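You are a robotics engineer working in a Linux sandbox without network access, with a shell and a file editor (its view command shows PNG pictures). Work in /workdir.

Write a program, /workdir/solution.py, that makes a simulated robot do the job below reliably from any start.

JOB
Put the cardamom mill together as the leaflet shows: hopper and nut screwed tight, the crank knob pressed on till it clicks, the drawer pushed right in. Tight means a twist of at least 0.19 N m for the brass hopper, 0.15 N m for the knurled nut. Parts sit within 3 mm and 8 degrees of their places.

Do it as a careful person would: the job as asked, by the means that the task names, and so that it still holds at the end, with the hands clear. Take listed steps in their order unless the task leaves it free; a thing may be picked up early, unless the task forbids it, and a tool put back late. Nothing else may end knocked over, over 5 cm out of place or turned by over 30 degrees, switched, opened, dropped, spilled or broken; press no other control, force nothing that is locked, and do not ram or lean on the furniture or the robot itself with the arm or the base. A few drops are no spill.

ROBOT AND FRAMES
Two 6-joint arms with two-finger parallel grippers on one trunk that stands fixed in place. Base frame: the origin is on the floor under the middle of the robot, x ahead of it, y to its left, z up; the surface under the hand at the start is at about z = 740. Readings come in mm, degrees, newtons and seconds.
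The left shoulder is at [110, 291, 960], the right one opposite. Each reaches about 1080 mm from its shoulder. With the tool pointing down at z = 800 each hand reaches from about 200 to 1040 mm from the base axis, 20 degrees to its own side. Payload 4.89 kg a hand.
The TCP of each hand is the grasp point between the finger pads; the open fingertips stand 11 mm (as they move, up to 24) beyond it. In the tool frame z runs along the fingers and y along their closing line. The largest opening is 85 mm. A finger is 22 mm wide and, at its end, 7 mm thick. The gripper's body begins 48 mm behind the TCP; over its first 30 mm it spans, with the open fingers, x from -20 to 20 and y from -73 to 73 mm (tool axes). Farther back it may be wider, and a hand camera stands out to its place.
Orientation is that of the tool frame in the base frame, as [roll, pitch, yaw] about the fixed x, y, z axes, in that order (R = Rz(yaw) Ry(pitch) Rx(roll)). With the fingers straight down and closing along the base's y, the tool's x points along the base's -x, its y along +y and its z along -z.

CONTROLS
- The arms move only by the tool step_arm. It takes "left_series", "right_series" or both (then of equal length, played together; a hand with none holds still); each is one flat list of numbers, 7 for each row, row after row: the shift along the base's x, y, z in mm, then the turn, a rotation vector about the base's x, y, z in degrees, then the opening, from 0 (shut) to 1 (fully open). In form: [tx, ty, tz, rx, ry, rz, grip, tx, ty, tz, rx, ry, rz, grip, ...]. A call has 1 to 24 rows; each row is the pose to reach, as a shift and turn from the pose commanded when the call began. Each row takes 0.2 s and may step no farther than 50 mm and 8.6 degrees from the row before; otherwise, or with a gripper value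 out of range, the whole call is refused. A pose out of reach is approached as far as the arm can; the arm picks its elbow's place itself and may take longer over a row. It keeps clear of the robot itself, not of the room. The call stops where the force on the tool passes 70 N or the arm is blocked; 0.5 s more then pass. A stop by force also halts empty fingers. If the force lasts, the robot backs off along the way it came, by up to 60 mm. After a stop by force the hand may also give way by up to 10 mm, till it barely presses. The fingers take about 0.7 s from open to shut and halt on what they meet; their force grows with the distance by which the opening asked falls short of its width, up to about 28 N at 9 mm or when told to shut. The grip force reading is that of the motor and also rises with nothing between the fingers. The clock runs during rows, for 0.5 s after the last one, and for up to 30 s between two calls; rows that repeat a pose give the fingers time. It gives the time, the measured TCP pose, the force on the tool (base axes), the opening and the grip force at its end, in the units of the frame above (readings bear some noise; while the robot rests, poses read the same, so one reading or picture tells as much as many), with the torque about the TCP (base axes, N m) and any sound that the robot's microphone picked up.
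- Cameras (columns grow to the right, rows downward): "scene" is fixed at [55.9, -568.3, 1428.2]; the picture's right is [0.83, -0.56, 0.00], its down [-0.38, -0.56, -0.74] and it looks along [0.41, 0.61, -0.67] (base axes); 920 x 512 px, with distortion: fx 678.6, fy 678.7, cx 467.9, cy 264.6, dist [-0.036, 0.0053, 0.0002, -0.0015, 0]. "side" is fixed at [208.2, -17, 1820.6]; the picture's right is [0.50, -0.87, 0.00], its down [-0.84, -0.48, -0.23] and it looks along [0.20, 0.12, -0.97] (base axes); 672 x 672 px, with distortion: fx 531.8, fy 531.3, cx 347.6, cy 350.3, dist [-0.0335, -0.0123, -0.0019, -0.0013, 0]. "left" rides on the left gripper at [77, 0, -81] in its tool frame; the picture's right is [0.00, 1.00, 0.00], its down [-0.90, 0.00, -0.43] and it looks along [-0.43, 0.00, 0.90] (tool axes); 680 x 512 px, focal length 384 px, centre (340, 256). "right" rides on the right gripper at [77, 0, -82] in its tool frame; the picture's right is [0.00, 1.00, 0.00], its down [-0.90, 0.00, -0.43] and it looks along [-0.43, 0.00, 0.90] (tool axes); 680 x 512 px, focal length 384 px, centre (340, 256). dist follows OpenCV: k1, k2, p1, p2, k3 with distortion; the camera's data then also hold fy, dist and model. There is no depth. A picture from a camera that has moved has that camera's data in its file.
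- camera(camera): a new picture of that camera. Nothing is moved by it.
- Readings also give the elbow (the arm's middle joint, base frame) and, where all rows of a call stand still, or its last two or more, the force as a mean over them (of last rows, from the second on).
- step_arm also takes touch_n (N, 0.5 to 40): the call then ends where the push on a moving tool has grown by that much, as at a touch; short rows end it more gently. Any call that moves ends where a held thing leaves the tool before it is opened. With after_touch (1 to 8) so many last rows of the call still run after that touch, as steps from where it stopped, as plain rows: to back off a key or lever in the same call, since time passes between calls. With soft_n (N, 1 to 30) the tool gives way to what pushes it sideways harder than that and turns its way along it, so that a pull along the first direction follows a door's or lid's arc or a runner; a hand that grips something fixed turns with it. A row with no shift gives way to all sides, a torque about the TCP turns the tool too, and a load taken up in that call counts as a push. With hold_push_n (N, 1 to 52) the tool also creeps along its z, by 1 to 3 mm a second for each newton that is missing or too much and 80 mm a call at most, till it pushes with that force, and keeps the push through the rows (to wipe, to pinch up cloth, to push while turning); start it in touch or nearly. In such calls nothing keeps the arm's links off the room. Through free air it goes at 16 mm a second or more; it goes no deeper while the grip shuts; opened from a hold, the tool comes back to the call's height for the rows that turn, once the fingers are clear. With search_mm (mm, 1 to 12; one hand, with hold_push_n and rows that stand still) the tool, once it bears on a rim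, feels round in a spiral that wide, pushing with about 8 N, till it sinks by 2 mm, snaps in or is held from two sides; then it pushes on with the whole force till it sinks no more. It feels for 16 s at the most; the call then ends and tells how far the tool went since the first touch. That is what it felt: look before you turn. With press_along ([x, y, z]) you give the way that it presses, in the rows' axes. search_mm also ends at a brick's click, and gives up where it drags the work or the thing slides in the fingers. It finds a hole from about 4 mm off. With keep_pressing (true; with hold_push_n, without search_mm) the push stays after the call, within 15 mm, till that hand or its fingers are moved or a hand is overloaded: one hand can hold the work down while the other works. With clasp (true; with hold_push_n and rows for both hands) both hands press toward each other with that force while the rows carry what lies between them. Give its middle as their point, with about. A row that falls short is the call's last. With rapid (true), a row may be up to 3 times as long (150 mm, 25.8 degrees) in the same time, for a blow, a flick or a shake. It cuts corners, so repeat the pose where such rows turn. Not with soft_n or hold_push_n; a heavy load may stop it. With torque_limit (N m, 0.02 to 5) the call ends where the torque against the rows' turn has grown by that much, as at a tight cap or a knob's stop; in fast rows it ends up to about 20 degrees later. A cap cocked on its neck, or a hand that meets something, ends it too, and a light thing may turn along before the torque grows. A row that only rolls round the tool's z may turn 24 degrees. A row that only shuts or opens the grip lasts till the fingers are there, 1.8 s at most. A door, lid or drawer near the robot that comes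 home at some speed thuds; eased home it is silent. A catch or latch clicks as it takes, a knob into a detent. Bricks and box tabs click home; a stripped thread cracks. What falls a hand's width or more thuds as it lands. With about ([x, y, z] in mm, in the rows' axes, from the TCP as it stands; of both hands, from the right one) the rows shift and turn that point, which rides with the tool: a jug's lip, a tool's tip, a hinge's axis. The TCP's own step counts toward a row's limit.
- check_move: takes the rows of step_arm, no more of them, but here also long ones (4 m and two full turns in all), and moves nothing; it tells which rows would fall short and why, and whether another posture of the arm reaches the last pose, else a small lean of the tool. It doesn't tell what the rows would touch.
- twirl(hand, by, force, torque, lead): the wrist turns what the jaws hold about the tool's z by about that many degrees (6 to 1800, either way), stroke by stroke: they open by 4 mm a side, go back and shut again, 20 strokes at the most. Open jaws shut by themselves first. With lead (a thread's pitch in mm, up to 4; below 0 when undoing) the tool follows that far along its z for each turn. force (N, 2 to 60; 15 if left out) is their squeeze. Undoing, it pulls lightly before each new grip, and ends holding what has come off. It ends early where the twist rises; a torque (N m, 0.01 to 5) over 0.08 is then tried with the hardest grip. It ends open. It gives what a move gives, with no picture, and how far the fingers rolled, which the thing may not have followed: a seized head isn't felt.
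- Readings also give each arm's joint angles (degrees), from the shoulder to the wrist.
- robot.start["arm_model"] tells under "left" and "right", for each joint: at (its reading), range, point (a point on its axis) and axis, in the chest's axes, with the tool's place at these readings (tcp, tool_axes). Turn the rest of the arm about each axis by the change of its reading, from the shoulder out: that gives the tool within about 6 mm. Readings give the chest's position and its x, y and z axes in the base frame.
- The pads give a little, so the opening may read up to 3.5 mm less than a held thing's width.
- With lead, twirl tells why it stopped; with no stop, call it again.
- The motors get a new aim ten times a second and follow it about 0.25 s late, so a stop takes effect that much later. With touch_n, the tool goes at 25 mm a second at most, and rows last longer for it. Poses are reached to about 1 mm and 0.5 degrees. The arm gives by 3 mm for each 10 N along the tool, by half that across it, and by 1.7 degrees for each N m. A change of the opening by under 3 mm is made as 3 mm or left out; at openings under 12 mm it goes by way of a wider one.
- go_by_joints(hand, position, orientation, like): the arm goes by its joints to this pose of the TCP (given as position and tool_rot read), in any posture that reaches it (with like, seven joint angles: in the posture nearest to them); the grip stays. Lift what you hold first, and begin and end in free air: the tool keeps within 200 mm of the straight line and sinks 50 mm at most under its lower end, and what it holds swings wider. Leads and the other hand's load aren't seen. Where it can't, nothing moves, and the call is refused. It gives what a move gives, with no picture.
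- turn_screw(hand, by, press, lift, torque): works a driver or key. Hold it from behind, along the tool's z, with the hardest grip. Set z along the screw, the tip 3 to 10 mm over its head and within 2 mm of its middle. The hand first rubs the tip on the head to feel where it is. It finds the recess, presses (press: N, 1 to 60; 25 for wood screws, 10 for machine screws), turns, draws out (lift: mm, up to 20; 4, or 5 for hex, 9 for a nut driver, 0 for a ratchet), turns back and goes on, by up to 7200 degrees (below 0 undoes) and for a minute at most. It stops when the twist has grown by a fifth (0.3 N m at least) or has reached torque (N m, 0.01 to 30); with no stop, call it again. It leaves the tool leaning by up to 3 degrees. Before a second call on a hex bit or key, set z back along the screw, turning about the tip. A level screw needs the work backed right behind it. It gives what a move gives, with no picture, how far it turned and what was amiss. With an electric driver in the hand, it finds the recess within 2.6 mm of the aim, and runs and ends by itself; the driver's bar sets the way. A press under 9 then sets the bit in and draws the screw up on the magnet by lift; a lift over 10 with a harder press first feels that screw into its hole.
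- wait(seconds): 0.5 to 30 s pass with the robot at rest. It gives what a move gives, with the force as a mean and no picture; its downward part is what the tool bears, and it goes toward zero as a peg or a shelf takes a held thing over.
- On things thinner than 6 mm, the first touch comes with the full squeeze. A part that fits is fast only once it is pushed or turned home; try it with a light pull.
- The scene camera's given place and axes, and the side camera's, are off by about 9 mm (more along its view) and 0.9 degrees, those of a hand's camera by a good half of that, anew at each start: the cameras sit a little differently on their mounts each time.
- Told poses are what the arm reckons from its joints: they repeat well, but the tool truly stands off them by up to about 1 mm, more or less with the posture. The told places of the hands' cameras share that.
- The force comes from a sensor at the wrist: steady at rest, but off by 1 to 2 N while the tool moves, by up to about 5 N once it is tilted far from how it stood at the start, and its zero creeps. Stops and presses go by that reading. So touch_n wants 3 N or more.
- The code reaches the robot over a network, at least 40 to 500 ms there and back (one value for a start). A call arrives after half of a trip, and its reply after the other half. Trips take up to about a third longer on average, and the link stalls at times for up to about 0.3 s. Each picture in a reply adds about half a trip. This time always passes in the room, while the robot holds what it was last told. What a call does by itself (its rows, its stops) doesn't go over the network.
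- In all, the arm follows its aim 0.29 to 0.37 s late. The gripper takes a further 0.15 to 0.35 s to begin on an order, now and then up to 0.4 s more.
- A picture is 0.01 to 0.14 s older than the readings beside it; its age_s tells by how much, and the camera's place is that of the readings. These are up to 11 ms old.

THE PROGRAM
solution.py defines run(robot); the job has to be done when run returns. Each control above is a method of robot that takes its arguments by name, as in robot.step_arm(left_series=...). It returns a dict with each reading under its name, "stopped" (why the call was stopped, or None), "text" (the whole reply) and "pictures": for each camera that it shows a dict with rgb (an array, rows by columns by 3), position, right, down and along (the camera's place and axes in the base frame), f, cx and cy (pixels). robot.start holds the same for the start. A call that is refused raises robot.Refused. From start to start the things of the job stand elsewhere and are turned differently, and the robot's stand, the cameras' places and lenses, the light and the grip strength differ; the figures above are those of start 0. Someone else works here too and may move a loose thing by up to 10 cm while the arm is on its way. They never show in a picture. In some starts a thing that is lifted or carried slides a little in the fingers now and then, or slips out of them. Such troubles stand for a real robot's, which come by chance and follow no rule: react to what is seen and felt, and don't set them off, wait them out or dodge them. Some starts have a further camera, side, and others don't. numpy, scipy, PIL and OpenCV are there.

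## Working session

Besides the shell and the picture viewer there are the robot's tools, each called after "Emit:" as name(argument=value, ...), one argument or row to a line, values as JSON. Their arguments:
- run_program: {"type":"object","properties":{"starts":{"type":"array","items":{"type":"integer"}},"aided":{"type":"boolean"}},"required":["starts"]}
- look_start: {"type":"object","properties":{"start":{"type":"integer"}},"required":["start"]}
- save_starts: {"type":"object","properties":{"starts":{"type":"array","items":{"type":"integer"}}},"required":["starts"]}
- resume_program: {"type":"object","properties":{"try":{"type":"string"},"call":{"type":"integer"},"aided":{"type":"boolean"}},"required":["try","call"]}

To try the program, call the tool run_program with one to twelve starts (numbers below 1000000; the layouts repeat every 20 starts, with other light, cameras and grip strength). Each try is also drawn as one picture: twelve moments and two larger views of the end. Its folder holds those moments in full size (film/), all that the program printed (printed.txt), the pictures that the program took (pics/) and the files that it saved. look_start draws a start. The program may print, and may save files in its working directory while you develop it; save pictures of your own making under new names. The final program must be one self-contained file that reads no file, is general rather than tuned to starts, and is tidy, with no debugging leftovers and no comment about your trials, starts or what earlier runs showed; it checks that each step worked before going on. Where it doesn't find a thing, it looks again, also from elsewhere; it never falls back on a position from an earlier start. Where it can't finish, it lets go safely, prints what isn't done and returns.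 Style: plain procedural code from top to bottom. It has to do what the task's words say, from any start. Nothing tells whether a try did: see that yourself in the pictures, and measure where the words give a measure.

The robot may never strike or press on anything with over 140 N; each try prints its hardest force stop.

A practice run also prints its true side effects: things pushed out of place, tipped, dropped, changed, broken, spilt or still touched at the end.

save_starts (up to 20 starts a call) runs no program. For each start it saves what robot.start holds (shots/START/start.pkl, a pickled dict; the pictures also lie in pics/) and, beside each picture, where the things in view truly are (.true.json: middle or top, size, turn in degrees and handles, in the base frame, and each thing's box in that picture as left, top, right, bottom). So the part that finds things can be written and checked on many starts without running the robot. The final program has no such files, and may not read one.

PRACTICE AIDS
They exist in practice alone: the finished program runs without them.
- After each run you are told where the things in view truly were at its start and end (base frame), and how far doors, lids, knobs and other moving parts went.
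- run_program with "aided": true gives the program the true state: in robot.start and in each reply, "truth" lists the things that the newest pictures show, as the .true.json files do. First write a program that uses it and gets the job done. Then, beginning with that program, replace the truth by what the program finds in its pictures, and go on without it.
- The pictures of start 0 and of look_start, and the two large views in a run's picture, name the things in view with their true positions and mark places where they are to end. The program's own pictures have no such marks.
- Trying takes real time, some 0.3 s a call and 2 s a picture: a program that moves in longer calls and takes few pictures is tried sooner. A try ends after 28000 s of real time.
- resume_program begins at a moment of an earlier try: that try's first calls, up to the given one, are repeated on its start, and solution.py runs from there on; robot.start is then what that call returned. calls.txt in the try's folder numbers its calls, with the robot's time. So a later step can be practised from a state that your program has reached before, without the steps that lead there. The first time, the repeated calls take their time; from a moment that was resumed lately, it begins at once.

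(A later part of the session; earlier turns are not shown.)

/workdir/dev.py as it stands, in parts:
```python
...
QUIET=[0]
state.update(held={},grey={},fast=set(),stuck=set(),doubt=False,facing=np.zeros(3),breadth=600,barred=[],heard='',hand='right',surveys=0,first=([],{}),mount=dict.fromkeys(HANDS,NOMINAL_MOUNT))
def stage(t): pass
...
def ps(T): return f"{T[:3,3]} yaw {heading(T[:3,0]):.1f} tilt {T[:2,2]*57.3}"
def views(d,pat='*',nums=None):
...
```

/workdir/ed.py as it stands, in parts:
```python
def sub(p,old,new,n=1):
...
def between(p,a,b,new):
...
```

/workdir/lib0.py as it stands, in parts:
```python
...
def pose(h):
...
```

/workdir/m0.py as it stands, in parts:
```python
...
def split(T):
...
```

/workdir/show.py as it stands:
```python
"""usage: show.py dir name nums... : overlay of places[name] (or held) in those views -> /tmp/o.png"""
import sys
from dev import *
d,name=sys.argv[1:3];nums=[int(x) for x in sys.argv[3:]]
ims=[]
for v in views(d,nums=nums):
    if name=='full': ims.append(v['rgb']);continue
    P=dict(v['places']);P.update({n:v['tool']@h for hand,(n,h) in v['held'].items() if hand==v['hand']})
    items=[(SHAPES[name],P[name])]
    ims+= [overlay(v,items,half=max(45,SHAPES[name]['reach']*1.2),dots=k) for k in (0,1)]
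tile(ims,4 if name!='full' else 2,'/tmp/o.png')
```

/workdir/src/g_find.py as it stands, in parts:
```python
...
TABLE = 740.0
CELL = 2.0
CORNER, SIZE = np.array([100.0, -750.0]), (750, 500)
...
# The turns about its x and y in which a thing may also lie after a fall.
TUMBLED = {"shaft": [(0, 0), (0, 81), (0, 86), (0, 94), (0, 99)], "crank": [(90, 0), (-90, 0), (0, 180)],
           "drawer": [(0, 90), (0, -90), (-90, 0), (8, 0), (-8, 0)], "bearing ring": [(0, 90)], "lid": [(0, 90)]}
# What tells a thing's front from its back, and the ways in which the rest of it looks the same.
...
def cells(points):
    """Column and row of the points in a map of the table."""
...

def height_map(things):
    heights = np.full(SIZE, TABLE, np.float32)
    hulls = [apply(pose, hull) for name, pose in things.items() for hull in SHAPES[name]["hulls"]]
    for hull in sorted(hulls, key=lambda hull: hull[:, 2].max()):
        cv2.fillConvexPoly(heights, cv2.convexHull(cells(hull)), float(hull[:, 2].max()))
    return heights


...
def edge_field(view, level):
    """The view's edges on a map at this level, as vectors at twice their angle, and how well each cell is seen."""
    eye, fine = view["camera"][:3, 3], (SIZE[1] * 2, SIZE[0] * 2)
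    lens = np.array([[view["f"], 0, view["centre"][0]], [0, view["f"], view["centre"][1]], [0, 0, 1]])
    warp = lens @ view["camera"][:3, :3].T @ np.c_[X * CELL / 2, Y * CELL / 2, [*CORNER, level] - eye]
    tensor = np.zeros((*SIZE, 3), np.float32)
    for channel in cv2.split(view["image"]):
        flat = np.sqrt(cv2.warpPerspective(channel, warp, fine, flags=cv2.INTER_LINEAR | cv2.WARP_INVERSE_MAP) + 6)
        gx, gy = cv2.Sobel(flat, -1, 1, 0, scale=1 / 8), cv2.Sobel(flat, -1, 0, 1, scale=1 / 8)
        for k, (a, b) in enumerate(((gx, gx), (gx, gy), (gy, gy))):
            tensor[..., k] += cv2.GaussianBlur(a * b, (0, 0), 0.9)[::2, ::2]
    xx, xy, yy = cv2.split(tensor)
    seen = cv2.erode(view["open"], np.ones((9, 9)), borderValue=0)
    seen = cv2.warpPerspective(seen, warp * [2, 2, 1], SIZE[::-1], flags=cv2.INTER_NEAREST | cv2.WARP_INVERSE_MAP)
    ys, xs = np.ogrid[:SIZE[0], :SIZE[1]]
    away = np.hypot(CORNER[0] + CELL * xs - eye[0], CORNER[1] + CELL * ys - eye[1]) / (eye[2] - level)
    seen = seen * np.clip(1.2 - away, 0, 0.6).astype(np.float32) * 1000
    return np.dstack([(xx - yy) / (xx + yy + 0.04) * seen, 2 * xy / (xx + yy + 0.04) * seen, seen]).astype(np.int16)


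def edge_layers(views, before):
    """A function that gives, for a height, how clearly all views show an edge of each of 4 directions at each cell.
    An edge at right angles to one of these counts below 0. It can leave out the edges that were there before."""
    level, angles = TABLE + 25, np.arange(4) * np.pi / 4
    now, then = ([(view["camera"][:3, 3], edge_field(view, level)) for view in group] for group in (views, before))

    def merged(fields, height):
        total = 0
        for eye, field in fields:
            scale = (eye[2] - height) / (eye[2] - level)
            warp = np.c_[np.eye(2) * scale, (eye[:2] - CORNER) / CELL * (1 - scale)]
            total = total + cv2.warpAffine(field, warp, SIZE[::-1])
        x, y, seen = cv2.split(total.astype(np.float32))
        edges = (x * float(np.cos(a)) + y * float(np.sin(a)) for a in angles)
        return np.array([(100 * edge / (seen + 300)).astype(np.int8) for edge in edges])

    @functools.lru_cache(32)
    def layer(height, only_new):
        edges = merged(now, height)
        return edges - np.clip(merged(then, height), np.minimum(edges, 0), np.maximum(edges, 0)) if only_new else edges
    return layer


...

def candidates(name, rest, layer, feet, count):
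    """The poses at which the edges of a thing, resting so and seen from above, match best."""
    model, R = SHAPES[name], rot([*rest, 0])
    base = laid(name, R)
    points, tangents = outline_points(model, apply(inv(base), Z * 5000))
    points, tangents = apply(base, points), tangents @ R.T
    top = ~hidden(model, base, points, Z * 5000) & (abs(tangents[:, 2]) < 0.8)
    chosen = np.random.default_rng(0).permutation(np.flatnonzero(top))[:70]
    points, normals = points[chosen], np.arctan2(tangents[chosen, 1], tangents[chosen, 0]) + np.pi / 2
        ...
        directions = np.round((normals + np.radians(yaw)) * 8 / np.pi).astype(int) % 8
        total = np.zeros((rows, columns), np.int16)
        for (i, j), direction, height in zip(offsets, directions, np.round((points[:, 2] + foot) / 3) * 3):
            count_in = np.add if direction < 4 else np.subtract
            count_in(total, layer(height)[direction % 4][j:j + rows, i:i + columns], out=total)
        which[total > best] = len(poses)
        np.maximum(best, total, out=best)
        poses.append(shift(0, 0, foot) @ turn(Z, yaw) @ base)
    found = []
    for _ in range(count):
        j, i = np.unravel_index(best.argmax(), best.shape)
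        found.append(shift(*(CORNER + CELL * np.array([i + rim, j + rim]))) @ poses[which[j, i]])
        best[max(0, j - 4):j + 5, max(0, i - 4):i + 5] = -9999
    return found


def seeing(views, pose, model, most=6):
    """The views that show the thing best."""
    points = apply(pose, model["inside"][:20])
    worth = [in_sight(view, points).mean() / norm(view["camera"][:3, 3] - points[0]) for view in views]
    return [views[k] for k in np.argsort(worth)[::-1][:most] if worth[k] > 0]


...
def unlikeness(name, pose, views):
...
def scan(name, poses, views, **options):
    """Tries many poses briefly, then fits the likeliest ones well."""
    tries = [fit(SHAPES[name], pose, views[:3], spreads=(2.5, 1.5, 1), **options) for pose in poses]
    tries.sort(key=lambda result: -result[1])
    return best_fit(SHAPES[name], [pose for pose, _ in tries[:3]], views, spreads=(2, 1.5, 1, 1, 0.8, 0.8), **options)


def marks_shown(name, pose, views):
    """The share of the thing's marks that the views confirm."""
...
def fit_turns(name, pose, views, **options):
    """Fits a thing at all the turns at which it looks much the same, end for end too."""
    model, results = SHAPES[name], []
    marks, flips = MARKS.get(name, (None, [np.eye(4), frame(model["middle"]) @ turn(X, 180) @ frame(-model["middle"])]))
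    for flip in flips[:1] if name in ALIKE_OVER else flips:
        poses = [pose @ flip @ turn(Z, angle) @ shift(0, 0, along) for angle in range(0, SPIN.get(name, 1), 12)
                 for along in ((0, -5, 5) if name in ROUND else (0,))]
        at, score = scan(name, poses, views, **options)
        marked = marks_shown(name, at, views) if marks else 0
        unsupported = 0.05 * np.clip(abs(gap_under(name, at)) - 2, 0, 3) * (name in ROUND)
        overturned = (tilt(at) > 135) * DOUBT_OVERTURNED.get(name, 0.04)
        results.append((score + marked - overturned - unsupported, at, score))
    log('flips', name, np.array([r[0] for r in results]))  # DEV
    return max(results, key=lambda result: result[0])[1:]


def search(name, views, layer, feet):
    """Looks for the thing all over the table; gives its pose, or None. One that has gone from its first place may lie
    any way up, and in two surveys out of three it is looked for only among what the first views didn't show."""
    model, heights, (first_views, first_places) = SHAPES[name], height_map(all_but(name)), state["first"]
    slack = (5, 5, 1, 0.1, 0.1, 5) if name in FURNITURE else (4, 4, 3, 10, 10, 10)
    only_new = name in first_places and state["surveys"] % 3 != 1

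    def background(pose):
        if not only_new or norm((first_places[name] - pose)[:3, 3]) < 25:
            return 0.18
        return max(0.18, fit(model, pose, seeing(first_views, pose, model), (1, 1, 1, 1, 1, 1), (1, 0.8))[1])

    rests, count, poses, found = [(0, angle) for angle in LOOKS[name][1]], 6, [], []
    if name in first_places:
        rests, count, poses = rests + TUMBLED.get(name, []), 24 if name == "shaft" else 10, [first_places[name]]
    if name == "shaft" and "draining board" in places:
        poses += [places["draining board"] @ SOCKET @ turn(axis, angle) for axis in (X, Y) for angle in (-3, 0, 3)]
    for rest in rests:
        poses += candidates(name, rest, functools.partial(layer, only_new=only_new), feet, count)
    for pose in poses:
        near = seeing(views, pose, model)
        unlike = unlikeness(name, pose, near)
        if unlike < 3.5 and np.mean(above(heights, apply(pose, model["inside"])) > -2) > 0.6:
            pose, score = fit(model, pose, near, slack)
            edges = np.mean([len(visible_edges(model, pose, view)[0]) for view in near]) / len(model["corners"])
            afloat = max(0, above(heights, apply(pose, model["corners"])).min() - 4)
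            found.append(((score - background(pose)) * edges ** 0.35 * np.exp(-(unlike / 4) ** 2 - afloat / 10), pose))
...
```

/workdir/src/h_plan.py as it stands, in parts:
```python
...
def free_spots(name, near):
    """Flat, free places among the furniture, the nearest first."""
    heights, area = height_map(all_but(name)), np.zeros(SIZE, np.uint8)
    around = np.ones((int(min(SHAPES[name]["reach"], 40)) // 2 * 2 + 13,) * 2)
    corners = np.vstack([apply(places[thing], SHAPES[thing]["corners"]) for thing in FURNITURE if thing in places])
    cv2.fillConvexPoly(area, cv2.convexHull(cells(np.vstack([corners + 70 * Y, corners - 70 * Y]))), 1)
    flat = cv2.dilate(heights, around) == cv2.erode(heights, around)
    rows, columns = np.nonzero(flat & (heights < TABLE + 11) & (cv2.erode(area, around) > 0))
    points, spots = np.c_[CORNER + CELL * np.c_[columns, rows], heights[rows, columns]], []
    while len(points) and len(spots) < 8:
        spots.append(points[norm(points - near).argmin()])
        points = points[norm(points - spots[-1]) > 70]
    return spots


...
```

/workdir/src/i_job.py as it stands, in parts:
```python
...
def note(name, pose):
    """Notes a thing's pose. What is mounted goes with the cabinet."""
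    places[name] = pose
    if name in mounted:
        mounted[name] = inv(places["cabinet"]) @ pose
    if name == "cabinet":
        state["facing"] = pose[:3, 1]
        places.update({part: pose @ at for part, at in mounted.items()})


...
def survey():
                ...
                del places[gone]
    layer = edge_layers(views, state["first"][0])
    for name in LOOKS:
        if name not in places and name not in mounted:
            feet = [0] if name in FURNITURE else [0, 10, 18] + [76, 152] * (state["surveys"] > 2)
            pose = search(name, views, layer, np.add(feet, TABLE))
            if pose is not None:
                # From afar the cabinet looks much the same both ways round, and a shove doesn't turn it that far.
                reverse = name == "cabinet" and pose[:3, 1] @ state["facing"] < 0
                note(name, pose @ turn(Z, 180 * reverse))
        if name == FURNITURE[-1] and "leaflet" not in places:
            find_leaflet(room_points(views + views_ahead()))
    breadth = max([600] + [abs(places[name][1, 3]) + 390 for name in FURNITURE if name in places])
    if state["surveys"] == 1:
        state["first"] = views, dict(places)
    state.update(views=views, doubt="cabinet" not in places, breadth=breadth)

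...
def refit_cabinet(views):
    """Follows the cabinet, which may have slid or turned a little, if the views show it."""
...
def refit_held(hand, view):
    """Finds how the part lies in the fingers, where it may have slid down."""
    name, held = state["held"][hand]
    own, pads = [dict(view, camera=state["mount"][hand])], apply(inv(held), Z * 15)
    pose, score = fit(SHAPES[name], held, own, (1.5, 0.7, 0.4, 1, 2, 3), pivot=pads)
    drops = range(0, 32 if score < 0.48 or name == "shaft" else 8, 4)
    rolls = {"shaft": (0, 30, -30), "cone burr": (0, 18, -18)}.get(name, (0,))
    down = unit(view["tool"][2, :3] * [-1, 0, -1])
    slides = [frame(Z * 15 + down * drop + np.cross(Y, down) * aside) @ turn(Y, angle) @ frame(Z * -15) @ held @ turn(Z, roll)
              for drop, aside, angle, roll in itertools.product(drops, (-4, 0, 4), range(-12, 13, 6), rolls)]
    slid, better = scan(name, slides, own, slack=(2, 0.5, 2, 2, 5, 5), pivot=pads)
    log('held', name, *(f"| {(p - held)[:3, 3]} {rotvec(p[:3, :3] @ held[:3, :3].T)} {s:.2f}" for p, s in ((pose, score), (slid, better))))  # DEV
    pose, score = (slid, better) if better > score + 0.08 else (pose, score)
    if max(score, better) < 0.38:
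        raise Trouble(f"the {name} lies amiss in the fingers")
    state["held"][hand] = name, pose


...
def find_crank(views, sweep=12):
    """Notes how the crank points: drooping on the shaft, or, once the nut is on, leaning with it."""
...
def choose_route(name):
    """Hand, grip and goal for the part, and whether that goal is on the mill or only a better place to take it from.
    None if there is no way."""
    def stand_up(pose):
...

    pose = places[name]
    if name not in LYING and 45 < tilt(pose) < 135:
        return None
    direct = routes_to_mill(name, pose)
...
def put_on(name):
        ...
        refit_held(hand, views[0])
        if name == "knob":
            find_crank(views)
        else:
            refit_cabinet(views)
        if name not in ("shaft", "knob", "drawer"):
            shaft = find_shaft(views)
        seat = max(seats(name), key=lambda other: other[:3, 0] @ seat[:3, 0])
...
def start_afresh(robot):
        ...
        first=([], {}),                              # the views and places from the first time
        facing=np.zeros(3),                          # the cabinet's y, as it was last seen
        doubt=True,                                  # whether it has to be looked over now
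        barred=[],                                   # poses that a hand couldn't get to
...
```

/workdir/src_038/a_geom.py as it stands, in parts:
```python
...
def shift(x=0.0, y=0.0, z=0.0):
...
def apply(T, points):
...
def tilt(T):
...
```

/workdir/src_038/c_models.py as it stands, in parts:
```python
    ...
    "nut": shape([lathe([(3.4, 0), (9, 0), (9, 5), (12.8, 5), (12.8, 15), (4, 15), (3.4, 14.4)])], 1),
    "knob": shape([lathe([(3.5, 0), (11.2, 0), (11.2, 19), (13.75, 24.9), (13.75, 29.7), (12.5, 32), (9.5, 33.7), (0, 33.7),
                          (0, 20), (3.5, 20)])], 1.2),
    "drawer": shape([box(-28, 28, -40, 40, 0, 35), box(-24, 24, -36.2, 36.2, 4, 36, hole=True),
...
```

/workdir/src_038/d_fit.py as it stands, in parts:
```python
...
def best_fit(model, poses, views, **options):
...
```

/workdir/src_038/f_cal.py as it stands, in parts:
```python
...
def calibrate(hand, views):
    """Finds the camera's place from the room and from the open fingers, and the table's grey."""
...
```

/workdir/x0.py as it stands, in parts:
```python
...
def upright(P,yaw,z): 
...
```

Emit:
resume_program(
  try="039_start233",
  call=560,
)

```text
start 233: the program ran to its end; ended at 1313 s after 2 calls; force stops 0; side effects: mill knob is still touched; picture: runs/042_start233/film.png
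truly, at the start (base frame, mm): mill cabinet middle [618.0, 28.0, 783.0], turned -170.0 degrees; mill shaft middle [615.0, -133.0, 815.0], turned -90.0 degrees; cone burr middle [499.0, -280.0, 753.0], turned -16.0 degrees; ring burr middle [666.0, 228.0, 757.0], turned 115.0 degrees; bearing ring middle [540.0, 262.0, 757.0], turned 15.0 degrees; hopper lid middle [494.0, 345.0, 755.0], turned 171.0 degrees; crank arm middle [386.0, -263.0, 762.0], turned -33.0 degrees; thick washer middle [465.0, -133.0, 760.0], turned -90.0 degrees; mill drawer middle [391.0, 285.0, 767.0], turned -166.0 degrees; brass hopper middle [576.0, 376.0, 776.0], turned -77.0 degrees; knurled nut middle [541.0, -167.0, 757.0], turned -107.0 degrees; crank knob middle [549.0, -230.0, 763.0], turned -92.0 degrees; draining board middle [505.0, -175.0, 753.0], turned -90.0 degrees; bamboo board middle [506.0, 270.0, 745.0], turned -93.0 degrees; leaflet middle [838.0, 138.0, 873.0], turned -88.0 degrees
truly, at the end (base frame, mm): mill cabinet middle [617.0, 28.0, 783.0], turned -179.0 degrees; mill shaft middle [618.0, 29.0, 861.0], turned 74.0 degrees; bearing ring middle [617.0, 29.0, 875.0], turned 0.0 degrees; hopper lid middle [617.0, 29.0, 887.0], turned -148.0 degrees; crank arm middle [622.0, 63.0, 911.0], turned 82.0 degrees; thick washer middle [617.0, 30.0, 914.0], turned -19.0 degrees; mill drawer middle [391.0, 285.0, 767.0], turned -166.0 degrees; brass hopper middle [617.0, 28.0, 845.0], turned -34.0 degrees; knurled nut middle [617.0, 30.0, 923.0], turned 35.0 degrees; crank knob middle [633.0, 137.0, 952.0], turned -100.0 degrees; leaflet middle [838.0, 138.0, 873.0], turned -88.0 degrees; bamboo board middle [506.0, 270.0, 745.0], turned -93.0 degrees; draining board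 middle [509.0, -174.0, 753.0], turned -90.0 degrees
every row is in reach
['clock: 1312.5', 'right_position: [625.0, 126.6, 973.0]', 'right_tool_rot: [180.0, 40.2, -122.6]', 'right_contact_force: [0.4, 0.7, 0.4]', 'right_mean force: [0.38, 0.44, 0.21]', 'right_torque: [-0.07, 0.1, 0.0]', 'right_opening: 27.3', 'right_grip_force: 37.7', 'right_joint angles: [28.6, 31.1, 0.0, 94.0, 161.7, 71.9, -22.8]', 'right_elbow: [250.0, -309.0, 1323.8]', "right joints allow a turn about the tool's z of: [190.0, -150.0]"]
```

```bash
cd /workdir; grep -v "still\|flips" runs/039_start231/log.txt | sed -n 1,200p | grep -n "leaflet\|search shaft\|TROUBLE\|call\|DROP\|route\|close\|board" | cut -c1-250 | head -70
```

```text
4:[54 v12 c17] search draining board [ 404.29 -276.2   738.49] yaw -90.0 tilt [-0.14 -0.05] 0.52 before 0.18 [0.25 0.16 0.13 0.1  0.09] [ 0.17 -0.3   0.13]
5:[54 v12 c17] search bamboo board [404.74 184.97 737.09] yaw -90.0 tilt [-0.24  0.17] 0.59 before 0.18 [0.31 0.21 0.19 0.19 0.18] [ 0.16 -0.28  0.14]
7:[68 v15 c20] leaflet 2348 [615.75  72.69 740.  ] yaw -96.4 tilt [0. 0.] 0.5705409176744516 (np.float64(-185.97998648746582), np.float64(261.88913824449276))
18:[68 v15 c20] search shaft [ 514.92 -232.96  750.17] yaw -90.8 tilt [-0.01 -0.06] 0.59 before 0.18 [0.32 0.32 0.32 0.24 0.13] [ 0.16 -0.24 -0.23]
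23:[129 v19 c27] close shaft [ 514.64 -233.35  749.36] yaw -90.5 tilt [0.03 0.12] 0.53 unlike 1.3
24:[129 v19 c27] route shaft right True pick [ 514.69 -233.15  847.16   -0.12    0.03   -7.13] place [475.02 -41.74 893.48   0.    -0.    61.46] 0.0
25:[135 v20 c29] close shaft [ 514.53 -233.4   749.11] yaw -90.4 tilt [0.1  0.09] 0.61 unlike 1.3
28:[144 v20 c33] DROP shaft [ 502.6 -173.4  901.8]
29:[146 v20 c34] TROUBLE shaft the shaft was dropped for practice
32:[197 v32 c51] search shaft [ 902.03 -107.99  740.49] yaw 178.5 tilt [ 3.95 57.  ] 0.25 before 0.18 [0.05 0.05 0.05 0.05 0.05] [0.04 0.02 0.09]
33:[197 v32 c51] TROUBLE shaft the shaft isn't found
36:[278 v44 c68] search shaft [819.15 323.19 818.86] yaw -124.5 tilt [33.82 32.21] 0.39 before 0.18 [0.03 0.03 0.02 0.02 0.01] [-0.04  0.08 -0.42]
38:[317 v46 c71] close shaft [895.06 391.18 742.49] yaw -114.5 tilt [-33.67 -31.76] 0.09 unlike 1.3
39:[317 v46 c71] TROUBLE shaft the shaft isn't where it was
42:[369 v58 c87] search shaft [ 596.94 -124.02  750.38] yaw 175.7 tilt [ 5.36 57.05] 0.42 before 0.18 [0.18 0.17 0.16 0.16 0.16] [ 0.02  0.03 -0.02]
44:[369 v58 c87] TROUBLE shaft there is no way to take the shaft as it lies
47:[451 v70 c104] search shaft [897.42 334.57 765.41] yaw 105.4 tilt [52.17 20.05] 0.22 before 0.18 [0.01 0.   0.   0.   0.  ] [ 0.01  0.05 -0.76]
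48:[451 v70 c104] TROUBLE shaft the shaft isn't found
51:[531 v82 c120] search shaft [1003.18   96.61  738.57] yaw -121.6 tilt [-28.18  34.77] 0.29 before 0.18 [0.02 0.02 0.01 0.   0.  ] [ 0.06  0.02 -0.05]
52:[531 v82 c120] TROUBLE shaft the shaft isn't found
55:[612 v94 c136] search shaft [602.35 -63.09 748.78] yaw 177.0 tilt [ 6.36 56.94] 0.44 before 0.18 [0.21 0.18 0.17 0.17 0.17] [-0.    0.05  0.02]
58:[612 v94 c136] TROUBLE shaft there is no way to take the shaft as it lies
61:[692 v106 c152] search shaft [899.4  382.59 740.63] yaw 55.2 tilt [ -1.89 -21.19] 0.36 before 0.18 [0.02 0.01 0.01 0.01 0.01] [-0.01  0.09  0.04]
62:[692 v106 c152] TROUBLE shaft the shaft isn't found
65:[773 v118 c168] search shaft [908.13 246.38 816.55] yaw 8.2 tilt [41.67 18.08] 0.41 before 0.20 [0.04 0.02 0.02 0.01 0.01] [-0.03  0.1  -0.58]
68:[773 v118 c168] TROUBLE shaft there is no way to take the shaft as it lies
71:[853 v130 c184] search shaft [627.59 182.66 753.49] yaw 24.8 tilt [ -2.   -56.73] 0.41 before 0.18 [0.2  0.19 0.17 0.16 0.16] [0.02 0.04 0.17]
74:[853 v130 c184] TROUBLE shaft there is no way to take the shaft as it lies
77:[934 v142 c200] search shaft [947.71 216.17 738.5 ] yaw -79.0 tilt [ 8.79 -7.87] 0.38 before 0.18 [0.03 0.02 0.02 0.01 0.01] [ 0.02  0.04 -0.38]
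79:[967 v142 c201]    call step_arm stopped in row 12 (left hand): the force on the tool passed its limit at 70 N (the readings are from after the stop); the commanded pose is now the measured one []
80:[967 v142 c201] TROUBLE shaft the left arm was held up
82:[976 v142 c203]    call step_arm stopped in row 16 (left hand): the force on the tool passed its limit at 70 N (the readings are from after the stop); the commanded pose is now the measured one []
83:[976 v142 c203] TROUBLE shaft the left arm was held up
```

```bash
cd /workdir; cat t23.py; AT="[503,-176,740]" python3 t23.py runs/039_start231 shaft 21 2>&1 | tail -12 | cut -c1-200; python3 show.py runs/039_start231 full 21 22 24 25
```

```text
"""search in a later survey: t23.py dir name firstview surveys"""
from dev import *
import sys
d,name=sys.argv[1:3];name=name.replace('_',' ')
QUIET[0]=1
V0=views(d,nums=range(1,13));state['grey'].clear()
V13=views(d,nums=[16,17]);P0=V13[0]['places'];SHAPES['leaflet']=V13[0]['leaflet']
for h in HANDS: calibrate(h,[v for v in V0 if v['hand']==h])
state['first']=V0,P0;QUIET[0]=0
for i,n0 in enumerate(map(int,sys.argv[3:])):
    t0=time.time();V=views(d,nums=range(n0,n0+12));places.clear();places.update(V[0]['places']);places.pop(name,None);mounted.clear();mounted.update(V[0]['mounted'])
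    layer=edge_layers(V,V0)
    for s in (2,4):
        state['surveys']=s
        print('##',name,n0,s,end=' ');search(name,V,layer,np.add([0,10,18],TABLE));print('  %.0fs'%(time.time()-t0),flush=True)
    if os.environ.get('AT'):
        at=np.array(eval(os.environ['AT']))
        for only in (True,False):
            C=candidates(name,(0,90),functools.partial(layer,only_new=only),np.add([0,10,18],TABLE),200)
            for k,p in enumerate(C):
                if norm((apply(p,SHAPES[name]['middle'])-at)[:2])<9: print(only,k,apply(p,SHAPES[name]['middle']),ps(p),fit(SHAPES[name],p,seeing(V,p,SHAPES[name]),(4,4,3,10,10,10))[1])
## shaft 21 2 flips shaft [0.25 0.25]
flips shaft [0.27 0.25]
other way shaft 0.25 0.27 [ 892.34 -100.94  758.23] yaw 173.4 tilt [10.88 55.73]
search shaft [ 902.03 -107.99  740.49] yaw 178.5 tilt [ 3.95 57.  ] 0.25 before 0.18 [0.05 0.05 0.05 0.05 0.05] [0.04 0.02 0.09]
  71s
## shaft 21 4 flips shaft [0.39 0.41]
flips shaft [0.37 0.38]
other way shaft 0.41 0.38 [631.22 185.06 768.27] yaw -7.2 tilt [ -6.55 -56.92]
search shaft [626.03 182.78 756.41] yaw 28.5 tilt [ -1.8 -56.7] 0.41 before 0.18 [0.17 0.17 0.16 0.15 0.15] [0.02 0.04 0.09]
  143s
True 153 [ 510. -172.  745.] [ 446.9  -157.46  745.  ] yaw -13.0 tilt [ 55.84 -12.86] 0.14739452515852508
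```

View /tmp/o.png

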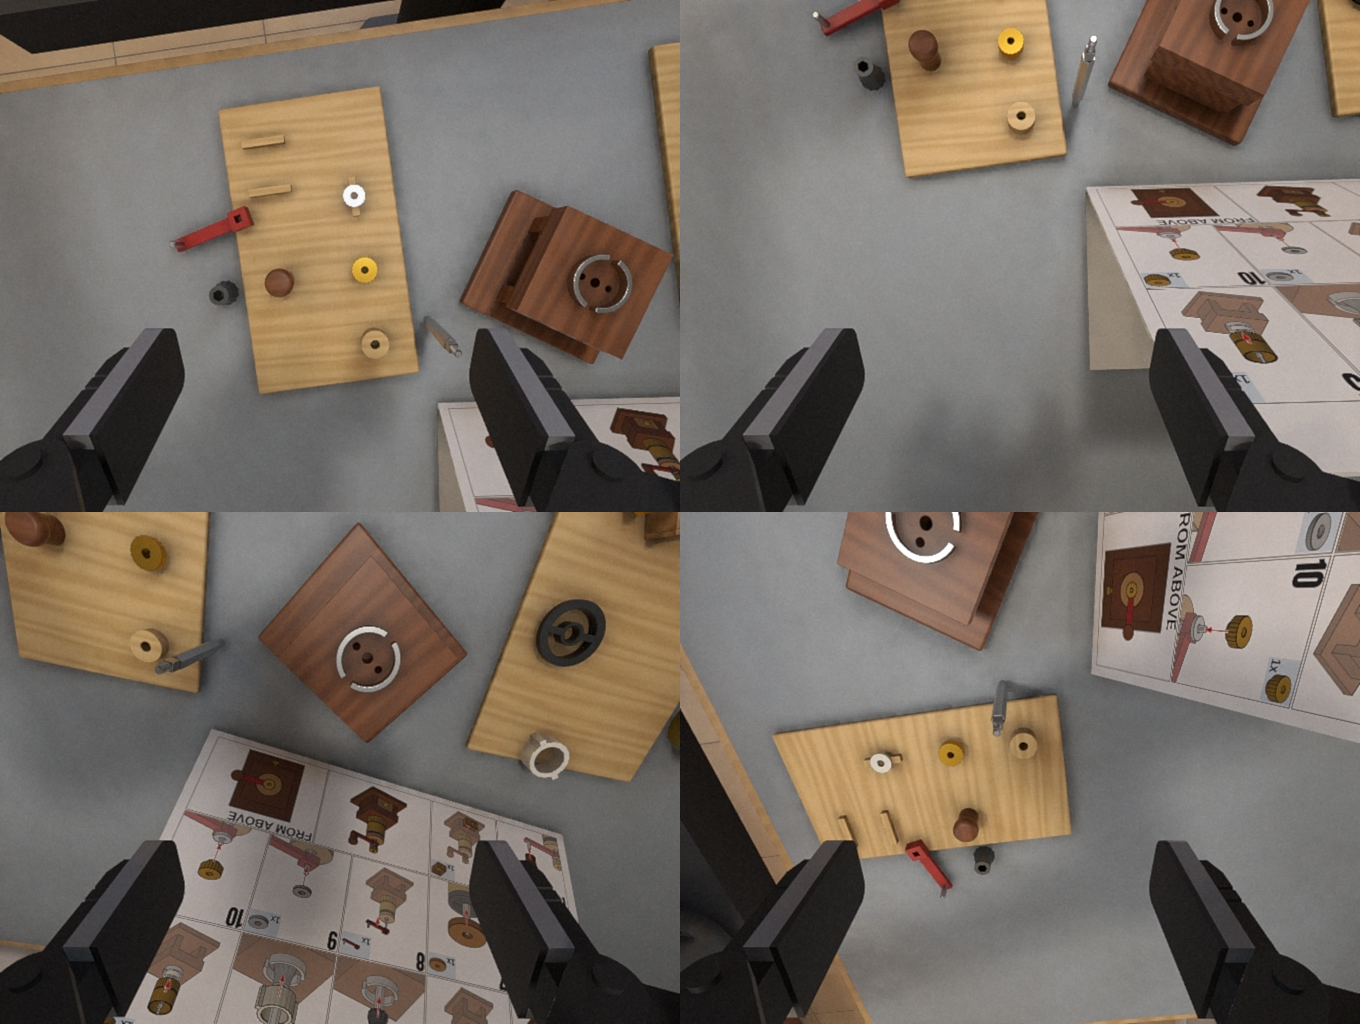

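```bash
cd /workdir; cat ed.py; cp -r src src_039; cat > p57.py <<'EOF'
from ed import *
# upright edges for a standing shaft
sub(G,'''    """The view's edges on a map at this level, as vectors at twice their angle, and how well each cell is seen."""''',
'''    """The view's edges on a map at this level, as vectors at twice their angle; how far they run as upright ones would;
    and how well each cell is seen."""''')
sub(G,'''    away = np.hypot(CORNER[0] + CELL * xs - eye[0], CORNER[1] + CELL * ys - eye[1]) / (eye[2] - level)
    seen = seen * np.clip(1.2 - away, 0, 0.6).astype(np.float32) * 1000
    return np.dstack([(xx - yy) / (xx + yy + 0.04) * seen, 2 * xy / (xx + yy + 0.04) * seen, seen]).astype(np.int16)
''','''    away = (CORNER[0] + CELL * xs - eye[0] + 1j * (CORNER[1] + CELL * ys - eye[1])) / (eye[2] - level)
    seen = seen * np.clip(1.2 - abs(away), 0, 0.6).astype(np.float32) * 1000
    edges = (xx - yy + 2j * xy) / (xx + yy + 0.04) * seen
    return np.dstack([edges.real, edges.imag, -(edges * np.exp(-2j * np.angle(away))).real, seen]).astype(np.int16)
''')
sub(G,'''    """A function that gives, for a height, how clearly all views show an edge of each of 4 directions at each cell.
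    An edge at right angles to one of these counts below 0. It can leave out the edges that were there before."""''',
'''    """A function that gives, for a height, how clearly all views show an edge at each cell: in 4 level directions, and
    upright. An edge at right angles to one of these counts below 0. It can leave out the edges that were there before."""''')
sub(G,'''        x, y, seen = cv2.split(total.astype(np.float32))
        edges = (x * float(np.cos(a)) + y * float(np.sin(a)) for a in angles)
        return np.array([(100 * edge / (seen + 300)).astype(np.int8) for edge in edges])
''','''        x, y, upright, seen = cv2.split(total.astype(np.float32))
        edges = (x * float(np.cos(a)) + y * float(np.sin(a)) for a in angles)
        return np.array([(100 * edge / (seen + 300)).astype(np.int8) for edge in (*edges, upright)])
''')
sub(G,'''def candidates(name, rest, layer, feet, count):''','''def peaks(scores, count):
    """Column and row of a map's highest peaks."""
    for _ in range(count):
        j, i = np.unravel_index(scores.argmax(), scores.shape)
        scores[max(0, j - 4):j + 5, max(0, i - 4):i + 5] = -9999
        yield np.array([i, j])


def posts(layer, feet):
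    """The poses at which a thin, tall thing seems to stand."""
    total = sum(layer(TABLE + up)[4].astype(np.float32) for up in range(25, 110, 12))
    return [shift(*(CORNER + CELL * cell), foot) for cell in peaks(cv2.GaussianBlur(total, (0, 0), 2.5), 8) for foot in feet]


def candidates(name, rest, layer, feet, count):''')
between(G,'''    found = []
    for _ in range(count):
        j, i = np.unravel_index(best.argmax(), best.shape)''','''def seeing(''','''    return [shift(*(CORNER + CELL * (cell + rim))) @ poses[which[cell[1], cell[0]]] for cell in peaks(best, count)]


''')
EOF
python3 p57.py; grep -n "def seeing" -B8 src/g_find.py | head -20; cat > t45.py <<'EOF'
from dev import *
import sys
d=sys.argv[1];QUIET[0]=1
V0=views(d,nums=range(1,13));state['grey'].clear()
for h in HANDS: calibrate(h,[v for v in V0 if v['hand']==h])
for n0 in map(int,sys.argv[2:]):
    V=views(d,nums=range(n0,n0+12));layer=edge_layers(V,V0)
    for only in (True,False):
        print(n0,only)
        for p in posts(functools.partial(layer,only_new=only),[740]):
            near=seeing(V,p,SHAPES['shaft']);q,s=fit(SHAPES['shaft'],p,near,(4,4,3,10,10,10))
            print('  ',p[:2,3],ps(q),'%.2f'%s,'%.1f'%unlikeness('shaft',p,near))
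EOF
python3 t45.py runs/039_start231 21 33
```

```text
def sub(p,old,new,n=1):
    s=open(p).read()
    assert s.count(old)>=1,(p,old)
    assert n!=1 or s.count(old)==1,(p,old,s.count(old))
    open(p,'w').write(s.replace(old,new))
def between(p,a,b,new):
    s=open(p).read();i=s.index(a);j=s.index(b,i+1) if b else len(s)
    open(p,'w').write(s[:i]+new+s[j:])
C,D,E_,F,G,H,J=['src/'+x+'.py' for x in 'c_models d_fit e_arm f_cal g_find h_plan i_job'.split()]
150-            count_in = np.add if direction < 4 else np.subtract
151-            count_in(total, layer(height)[direction % 4][j:j + rows, i:i + columns], out=total)
152-        which[total > best] = len(poses)
153-        np.maximum(best, total, out=best)
154-        poses.append(shift(0, 0, foot) @ turn(Z, yaw) @ base)
155-    return [shift(*(CORNER + CELL * (cell + rim))) @ poses[which[cell[1], cell[0]]] for cell in peaks(best, count)]
156-
157-
158:def seeing(views, pose, model, most=6):
21 True
   [ 504. -174.] [ 502.79 -174.35  740.28] yaw -5.5 tilt [ 0.24 -2.22] 0.43 1.1
   [808. 138.] [810.55 137.09 737.95] yaw -27.8 tilt [-1.73 -0.4 ] 0.17 1.4
   [818. 136.] [819.21 139.01 740.55] yaw -7.3 tilt [ 1.26 -1.86] 0.18 1.4
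   [ 506. -184.] [ 504.73 -182.77  740.21] yaw 12.2 tilt [-0.69  1.54] 0.32 1.0
   [ 502. -164.] [ 501.66 -161.78  738.97] yaw 5.5 tilt [ 0.46 -2.3 ] 0.28 1.4
   [828. 136.] [832.05 136.12 740.06] yaw -22.4 tilt [-1.12 -0.69] 0.20 1.4
   [798. 138.] [798.36 137.56 738.01] yaw -30.3 tilt [-0.1  -0.31] 0.17 1.6
   [902. 168.] [901.25 166.29 741.73] yaw 6.9 tilt [-0.29  0.33] 0.15 1.3
21 False
   [ 504. -176.] [ 502.79 -174.35  740.28] yaw -6.2 tilt [ 0.23 -2.22] 0.43 0.9
   [622.  72.] [620.5   70.5  739.34] yaw -8.9 tilt [-0.07  0.28] 0.20 1.3
   [ 506. -186.] [ 505.42 -185.96  741.09] yaw 14.9 tilt [-0.59  0.98] 0.27 0.8
   [804. 138.] [805.31 138.82 740.15] yaw -18.5 tilt [-1.49 -0.8 ] 0.16 1.5
   [612. -76.] [608.43 -79.49 740.93] yaw -7.7 tilt [1.7  2.45] 0.21 0.7
   [508. 280.] [506.72 280.82 741.14] yaw 0.7 tilt [ 0.85 -0.91] 0.18 1.1
   [ 502. -166.] [ 501.86 -161.71  736.46] yaw 5.8 tilt [ 0.19 -2.26] 0.28 1.3
   [814. 138.] [814.64 138.49 738.4 ] yaw -6.0 tilt [ 1.34 -0.48] 0.16 1.4
33 True
   [ 502. -174.] [ 502.57 -174.02  740.16] yaw 23.2 tilt [ 0.39 -2.16] 0.58 1.1
   [ 506. -184.] [ 506.66 -187.    741.36] yaw 5.8 tilt [-0.87  1.45] 0.31 1.0
   [ 500. -164.] [ 499.8  -162.79  740.87] yaw 11.4 tilt [ 0.8  -2.27] 0.26 1.3
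   [ 512. -174.] [ 512.95 -172.39  741.4 ] yaw 20.7 tilt [-0.17 -0.81] 0.26 0.3
   [920. 274.] [921.16 276.36 739.54] yaw 18.7 tilt [-2.23 -2.53] 0.17 0.8
   [910. 268.] [909.95 269.74 739.21] yaw 20.9 tilt [ 0.14 -1.06] 0.16 0.9
   [ 496. -184.] [ 493.73 -182.18  741.88] yaw -5.0 tilt [ 0.88 -0.93] 0.23 0.8
   [794. 236.] [796.27 234.44 739.13] yaw -1.4 tilt [-0.7   1.29] 0.12 1.1
33 False
   [ 506. -188.] [ 506.87 -186.63  739.91] yaw 5.6 tilt [-0.59 -0.16] 0.30 0.9
   [ 504. -178.] [ 502.57 -174.02  740.11] yaw 23.2 tilt [ 0.39 -2.16] 0.58 0.8
   [ 502. -168.] [ 500.37 -166.8   739.  ] yaw 5.2 tilt [ 0.79 -2.27] 0.30 1.3
   [ 516. -192.] [ 512.91 -187.97  739.99] yaw -1.4 tilt [ 0.77 -3.08] 0.26 0.4
   [612. -72.] [605.78 -67.35 743.54] yaw -4.6 tilt [ 4.12 -3.38] 0.22 0.8
   [614. -48.] [608.21 -45.97 739.84] yaw -8.8 tilt [ 4.03 -0.91] 0.22 1.4
   [664.  70.] [663.96  73.59 736.86] yaw -3.5 tilt [ 0.19 -2.63] 0.20 1.3
   [754. 236.] [753.27 231.81 742.85] yaw -8.7 tilt [0.31 2.74] 0.15 0.7
```

```bash
cd /workdir; grep -v "still\|flips" runs/039_start239/log.txt | grep -n "leaflet\|search lid\|TROUBLE\|call\|DROP\|close lid\|board\|search drawer" | cut -c1-230 | head -30; ls runs/039_start239 | grep survey | awk -F_ '{print $1}' | tr '\n' ' ' | cut -c1-500
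```

```text
4:[53 v12 c17] search draining board [ 732.64 -226.07  737.14] yaw -92.6 tilt [ 0.   -0.36] 0.62 before 0.18 [0.34 0.24 0.23 0.19 0.17] [ 0.09 -0.24  0.3 ]
5:[53 v12 c17] search bamboo board [696.31 232.77 737.9 ] yaw 88.3 tilt [0.17 0.22] 0.57 before 0.18 [0.31 0.22 0.22 0.19] [ 0.11 -0.21  0.13]
7:[67 v15 c20] leaflet 544 [952.35  23.01 740.  ] yaw -89.1 tilt [0. 0.] 0.5795507514071377 (np.float64(-187.01831756755948), np.float64(285.73968352511565))
8:[67 v15 c20] search drawer [670.44 193.48 750.  ] yaw -106.4 tilt [-0.09 -0.28] 0.68 before 0.18 [0.31 0.31 0.31 0.27 0.27] [ 0.22 -0.26 -0.51]
11:[67 v15 c20] search lid [685.43 389.72 740.27] yaw -38.9 tilt [-0.4  0.1] 0.79 before 0.18 [0.41 0.39 0.38 0.14 0.09] [ 0.19 -0.22 -0.07]
56:[237 v32 c63] DROP ring burr [839.1 206.6 852.7]
57:[239 v32 c64] TROUBLE ring burr the ring burr was dropped for practice
86:[441 v54 c111]    call twirl the twist at the wrist rose to the torque asked for []
106:[504 v64 c132] close lid [685.47 389.54 739.82] yaw -34.6 tilt [ 0.32 -0.03] 0.82 unlike 0.6
108:[509 v65 c134] close lid [685.52 389.64 739.75] yaw -32.8 tilt [ 0.03 -0.15] 0.83 unlike 0.4
111:[519 v65 c138] DROP lid [736.  208.1 852.8]
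112:[521 v65 c139] TROUBLE lid the lid was dropped for practice
115:[572 v77 c156] search lid [545.46 170.73 772.06] yaw 173.1 tilt [57.16 -3.48] 0.31 before 0.21 [0.06 0.06 0.04 0.04 0.03] [ 0.11 -0.22  0.18]
116:[572 v77 c156] TROUBLE lid the lid isn't found
119:[652 v89 c172] search lid [547.04 216.04 761.21] yaw -3.8 tilt [57.13 -1.96] 0.39 before 0.18 [0.12 0.06 0.06 0.06 0.05] [ 0.11 -0.21  0.29]
121:[652 v89 c172] TROUBLE lid there is no way to take the lid as it lies
124:[726 v101 c188] search lid [546.57 168.47 770.53] yaw -160.6 tilt [ 56.05 -11.92] 0.29 before 0.18 [0.06 0.04 0.04 0.03 0.03] [ 0.11 -0.22  0.22]
125:[726 v101 c188] TROUBLE lid the lid isn't found
128:[806 v113 c204] search lid [705.06   8.02 775.27] yaw 13.4 tilt [-57.26   1.1 ] 0.34 before 0.18 [0.08 0.05 0.05 0.04 0.03] [ 0.31 -0.12 -0.66]
129:[806 v113 c204] TROUBLE lid the lid isn't found
132:[885 v125 c220] search lid [ 615.64 -264.81  767.77] yaw 141.4 tilt [56.67  8.2 ] 0.28 before 0.18 [0.06 0.05 0.05 0.05 0.04] [ 0.1  -0.25  0.26]
133:[885 v125 c220] TROUBLE lid the lid isn't found
136:[959 v137 c236] search lid [553.59 168.91 761.25] yaw 174.9 tilt [56.79 -7.32] 0.29 before 0.19 [0.06 0.05 0.05 0.02 0.02] [ 0.12 -0.22  0.23]
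137:[959 v137 c236] TROUBLE lid the lid isn't found
140:[1039 v149 c252] search lid [730.93 203.26 778.41] yaw 1.9 tilt [-46.27  13.1 ] 0.71 before 0.24 [0.07 0.06 0.04 0.03 0.03] [ 0.18 -0.25 -0.07]
143:[1039 v149 c252] TROUBLE lid there is no way to take the lid as it lies
146:[1118 v161 c268] search lid [ 572.66 -191.41  768.32] yaw -5.0 tilt [57.2  -3.28] 0.27 before 0.18 [0.06 0.06 0.06 0.05 0.04] [-0.01 -0.03  0.02]
147:[1118 v161 c268] TROUBLE lid the lid isn't found
150:[1194 v173 c284] search lid [544.66 168.57 764.24] yaw -4.4 tilt [57.13 -4.37] 0.34 before 0.23 [0.06 0.05 0.04 0.03 0.03] [ 0.11 -0.21  0.25]
151:[1194 v173 c284] TROUBLE lid the lid isn't found
v001 v002 v003 v004 v005 v006 v007 v008 v009 v010 v011 v012 v013 v014 v015 v033 v034 v035 v036 v037 v038 v039 v040 v041 v042 v043 v044 v066 v067 v068 v069 v070 v071 v072 v073 v074 v075 v076 v077 v078 v079 v080 v081 v082 v083 v084 v085 v086 v087 v088 v089 v090 v091 v092 v093 v094 v095 v096 v097 v098 v099 v100 v101 v102 v103 v104 v105 v106 v107 v108 v109 v110 v111 v112 v113 v114 v115 v116 v117 v118 v119 v120 v121 v122 v123 v124 v125 v126 v127 v128 v129 v130 v131 v132 v133 v134 v135 v136 v137 v138 
```

```bash
cd /workdir; cat > p58.py <<'EOF'
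from ed import *
sub(G,'''TUMBLED = {"shaft": [(0, 0), (0, 81), (0, 86), (0, 94), (0, 99)], "crank": [(90, 0), (-90, 0), (0, 180)],
           "drawer": [(0, 90), (0, -90), (-90, 0), (8, 0), (-8, 0)], "bearing ring": [(0, 90)], "lid": [(0, 90)]}''',
'''TUMBLED = {"shaft": [(0, 81), (0, 86), (0, 94), (0, 99)], "crank": [(90, 0), (-90, 0), (0, 180)],
           "drawer": [(0, 90), (0, -90), (-90, 0), (8, 0), (-8, 0)], "washer": [(0, 45), (0, 70)],
           "lid": [(0, 40), (0, 55), (0, 70), (0, 90)], "bearing ring": [(0, 45), (0, 65), (0, 90), (0, 115), (0, 135)]}''')
sub(G,'''def height_map(things):''','''def furniture_corners():
    return np.vstack([apply(places[name], SHAPES[name]["corners"]) for name in FURNITURE if name in places])


def height_map(things):''')
sub(H,'''    corners = np.vstack([apply(places[thing], SHAPES[thing]["corners"]) for thing in FURNITURE if thing in places])
''','''    corners = furniture_corners()
''')
sub(G,'''    only_new = name in first_places and state["surveys"] % 3 != 1

''','''    only_new = name in first_places and state["surveys"] % 3 != 1
    layer = functools.partial(layer, only_new=only_new)
    if name not in FURNITURE:  # far behind the boards the wall would be too near
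        heights[:, cells(furniture_corners())[:, 0].max() + 90:] = 2 * TABLE

''')
sub(G,'''        rests, count, poses = rests + TUMBLED.get(name, []), 24 if name == "shaft" else 10, [first_places[name]]
''','''        rests, count = rests + TUMBLED.get(name, []), 24 if name == "shaft" else 10
        poses = [first_places[name], state["last"][name], *(posts(layer, feet) if name == "shaft" else [])]
''')
sub(G,'''candidates(name, rest, functools.partial(layer, only_new=only_new), feet, count)''','''candidates(name, rest, layer, feet, count)''')
sub(J,'''    places[name] = pose
    if name in mounted:''','''    places[name] = state["last"][name] = pose
    if name in mounted:''')
sub(J,'''        facing=np.zeros(3),                          # the cabinet's y, as it was last seen
''','''        last={},                                     # where each thing was last found
''')
sub(J,'''        state["facing"] = pose[:3, 1]
''','')
sub(J,'''name == "cabinet" and pose[:3, 1] @ state["facing"] < 0''','''name == "cabinet" and pose[:3, 1] @ state["last"].get(name, pose)[:3, 1] < 0''')
sub(G,'''    for flip in flips[:1] if name in ALIKE_OVER else flips:''','''    for flip in [flips[int(tilt(pose) > 90)]] if name in ALIKE_OVER else flips:''')
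sub(J,'''    if name not in LYING and 45 < tilt(pose) < 135:''','''    if name not in LYING and tilt(pose) > 70:''')
# drawer: its knob decides between near fits
sub(G,'''    return best_fit(SHAPES[name], [pose for pose, _ in tries[:3]], views, spreads=(2, 1.5, 1, 1, 0.8, 0.8), **options)
''','''    tries = [fit(SHAPES[name], pose, views, spreads=(2, 1.5, 1, 1, 0.8, 0.8), **options) for pose, _ in tries[:3]]
    return max(tries, key=lambda result: result[1] + (marks_shown(name, result[0], views) if name == "drawer" else 0))
''')
# knob
sub(C,'''[(3.5, 0), (11.2, 0), (11.2, 19), (13.75, 24.9), (13.75, 29.7), (12.5, 32), (9.5, 33.7), (0, 33.7),''',
 '''[(3.5, 0), (11.35, 0), (11.35, 19), (13.85, 24.9), (13.85, 29.7), (12.6, 32.1), (9.6, 33.8),''')
sub(C,'''                          (0, 20), (3.5, 20)])], 1.2),''','''                          (0, 33.8), (0, 20), (3.5, 20)])], 1.2),''')
sub(J,'''    pose, score = (slid, better) if better > score + 0.08 else (pose, score)''','''    pose, score = (slid, better) if better > score + (0.16 if name == "knob" else 0.08) else (pose, score)''')
sub(J,'''        if name == "knob":
            find_crank(views)
        else:
            refit_cabinet(views)
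        if name not in ("shaft", "knob", "drawer"):
''','''        if name != "knob" or spread > 1:
            refit_cabinet(views)
        if name == "knob":
            find_crank(views)
        elif name not in ("shaft", "drawer"):
''')
EOF
python3 p58.py; grep -n "best_fit" src/*.py; grep -n "facing" src/*.py dev.py t*.py | head; sed -i 's/facing=np.zeros(3)/last={}/' dev.py; sed -i "s/state\['first'\]=V0,P0;/state['first']=V0,P0;state['last']=dict(P0);/" t23.py; cat t5.py
```

```text
src/d_fit.py:90:def best_fit(model, poses, views, **options):
src/f_cal.py:72:    pose, score = best_fit(OPEN_FINGERS, [shift(x, 0, z) for x in (-2, 0, 2) for z in (-2, 0, 2)], [steady],
dev.py:11:state.update(held={},grey={},fast=set(),stuck=set(),doubt=False,facing=np.zeros(3),breadth=600,barred=[],heard='',hand='right',surveys=0,first=([],{}),mount=dict.fromkeys(HANDS,NOMINAL_MOUNT))
from dev import *
import sys
QUIET[0]=1
for i in map(int,sys.argv[1:]):
    t0=time.time();places.clear();V=views(glob.glob(f'runs/02[45]_start{100+i}')[0]);T=truth(i)
    for h in HANDS: calibrate(h,[v for v in V if v['hand']==h])
    layer=edge_layers(V,[]);out=f'{i}:'
    for n in LOOKS:
        if n in HOLDS and 'leaflet' not in places: find_leaflet(room_points(V))
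        p=search(n,V,layer,(740,) if n in FURNITURE else (740,750,758))
        if n=='shaft':
            S=places['draining board']@SOCKET;out+=f" shaftcol {colour(n,S,seeing(V,S,SHAPES[n]))}"
        if p is None: out+=f' NO {n}';continue
        places[n]=p
        t=T.get(NAMES[n])
        if t:
            d=apply(places[n],SHAPES[n]['middle'])-t['centre'];e=abs(tilt(places[n])-t['tilt']);y=wrap(heading(places[n][:3,0])-t['yaw'],{'drawer':360,'crank':360,'cabinet':360}.get(n,180))
            if norm(d)>2.5 or e>8 or (abs(y)>5 and n in('drawer','crank','ring burr',*FURNITURE)): out+=f' [{n} {d.round(1)} t{e:.0f} y{y:.0f}]'
    print(out,'%.0fs'%(time.time()-t0),flush=True)
    pickle.dump((dict(places),SHAPES.get('leaflet'),state['mount'],state['grey']),open(f'places{i}.pkl','wb'))
```

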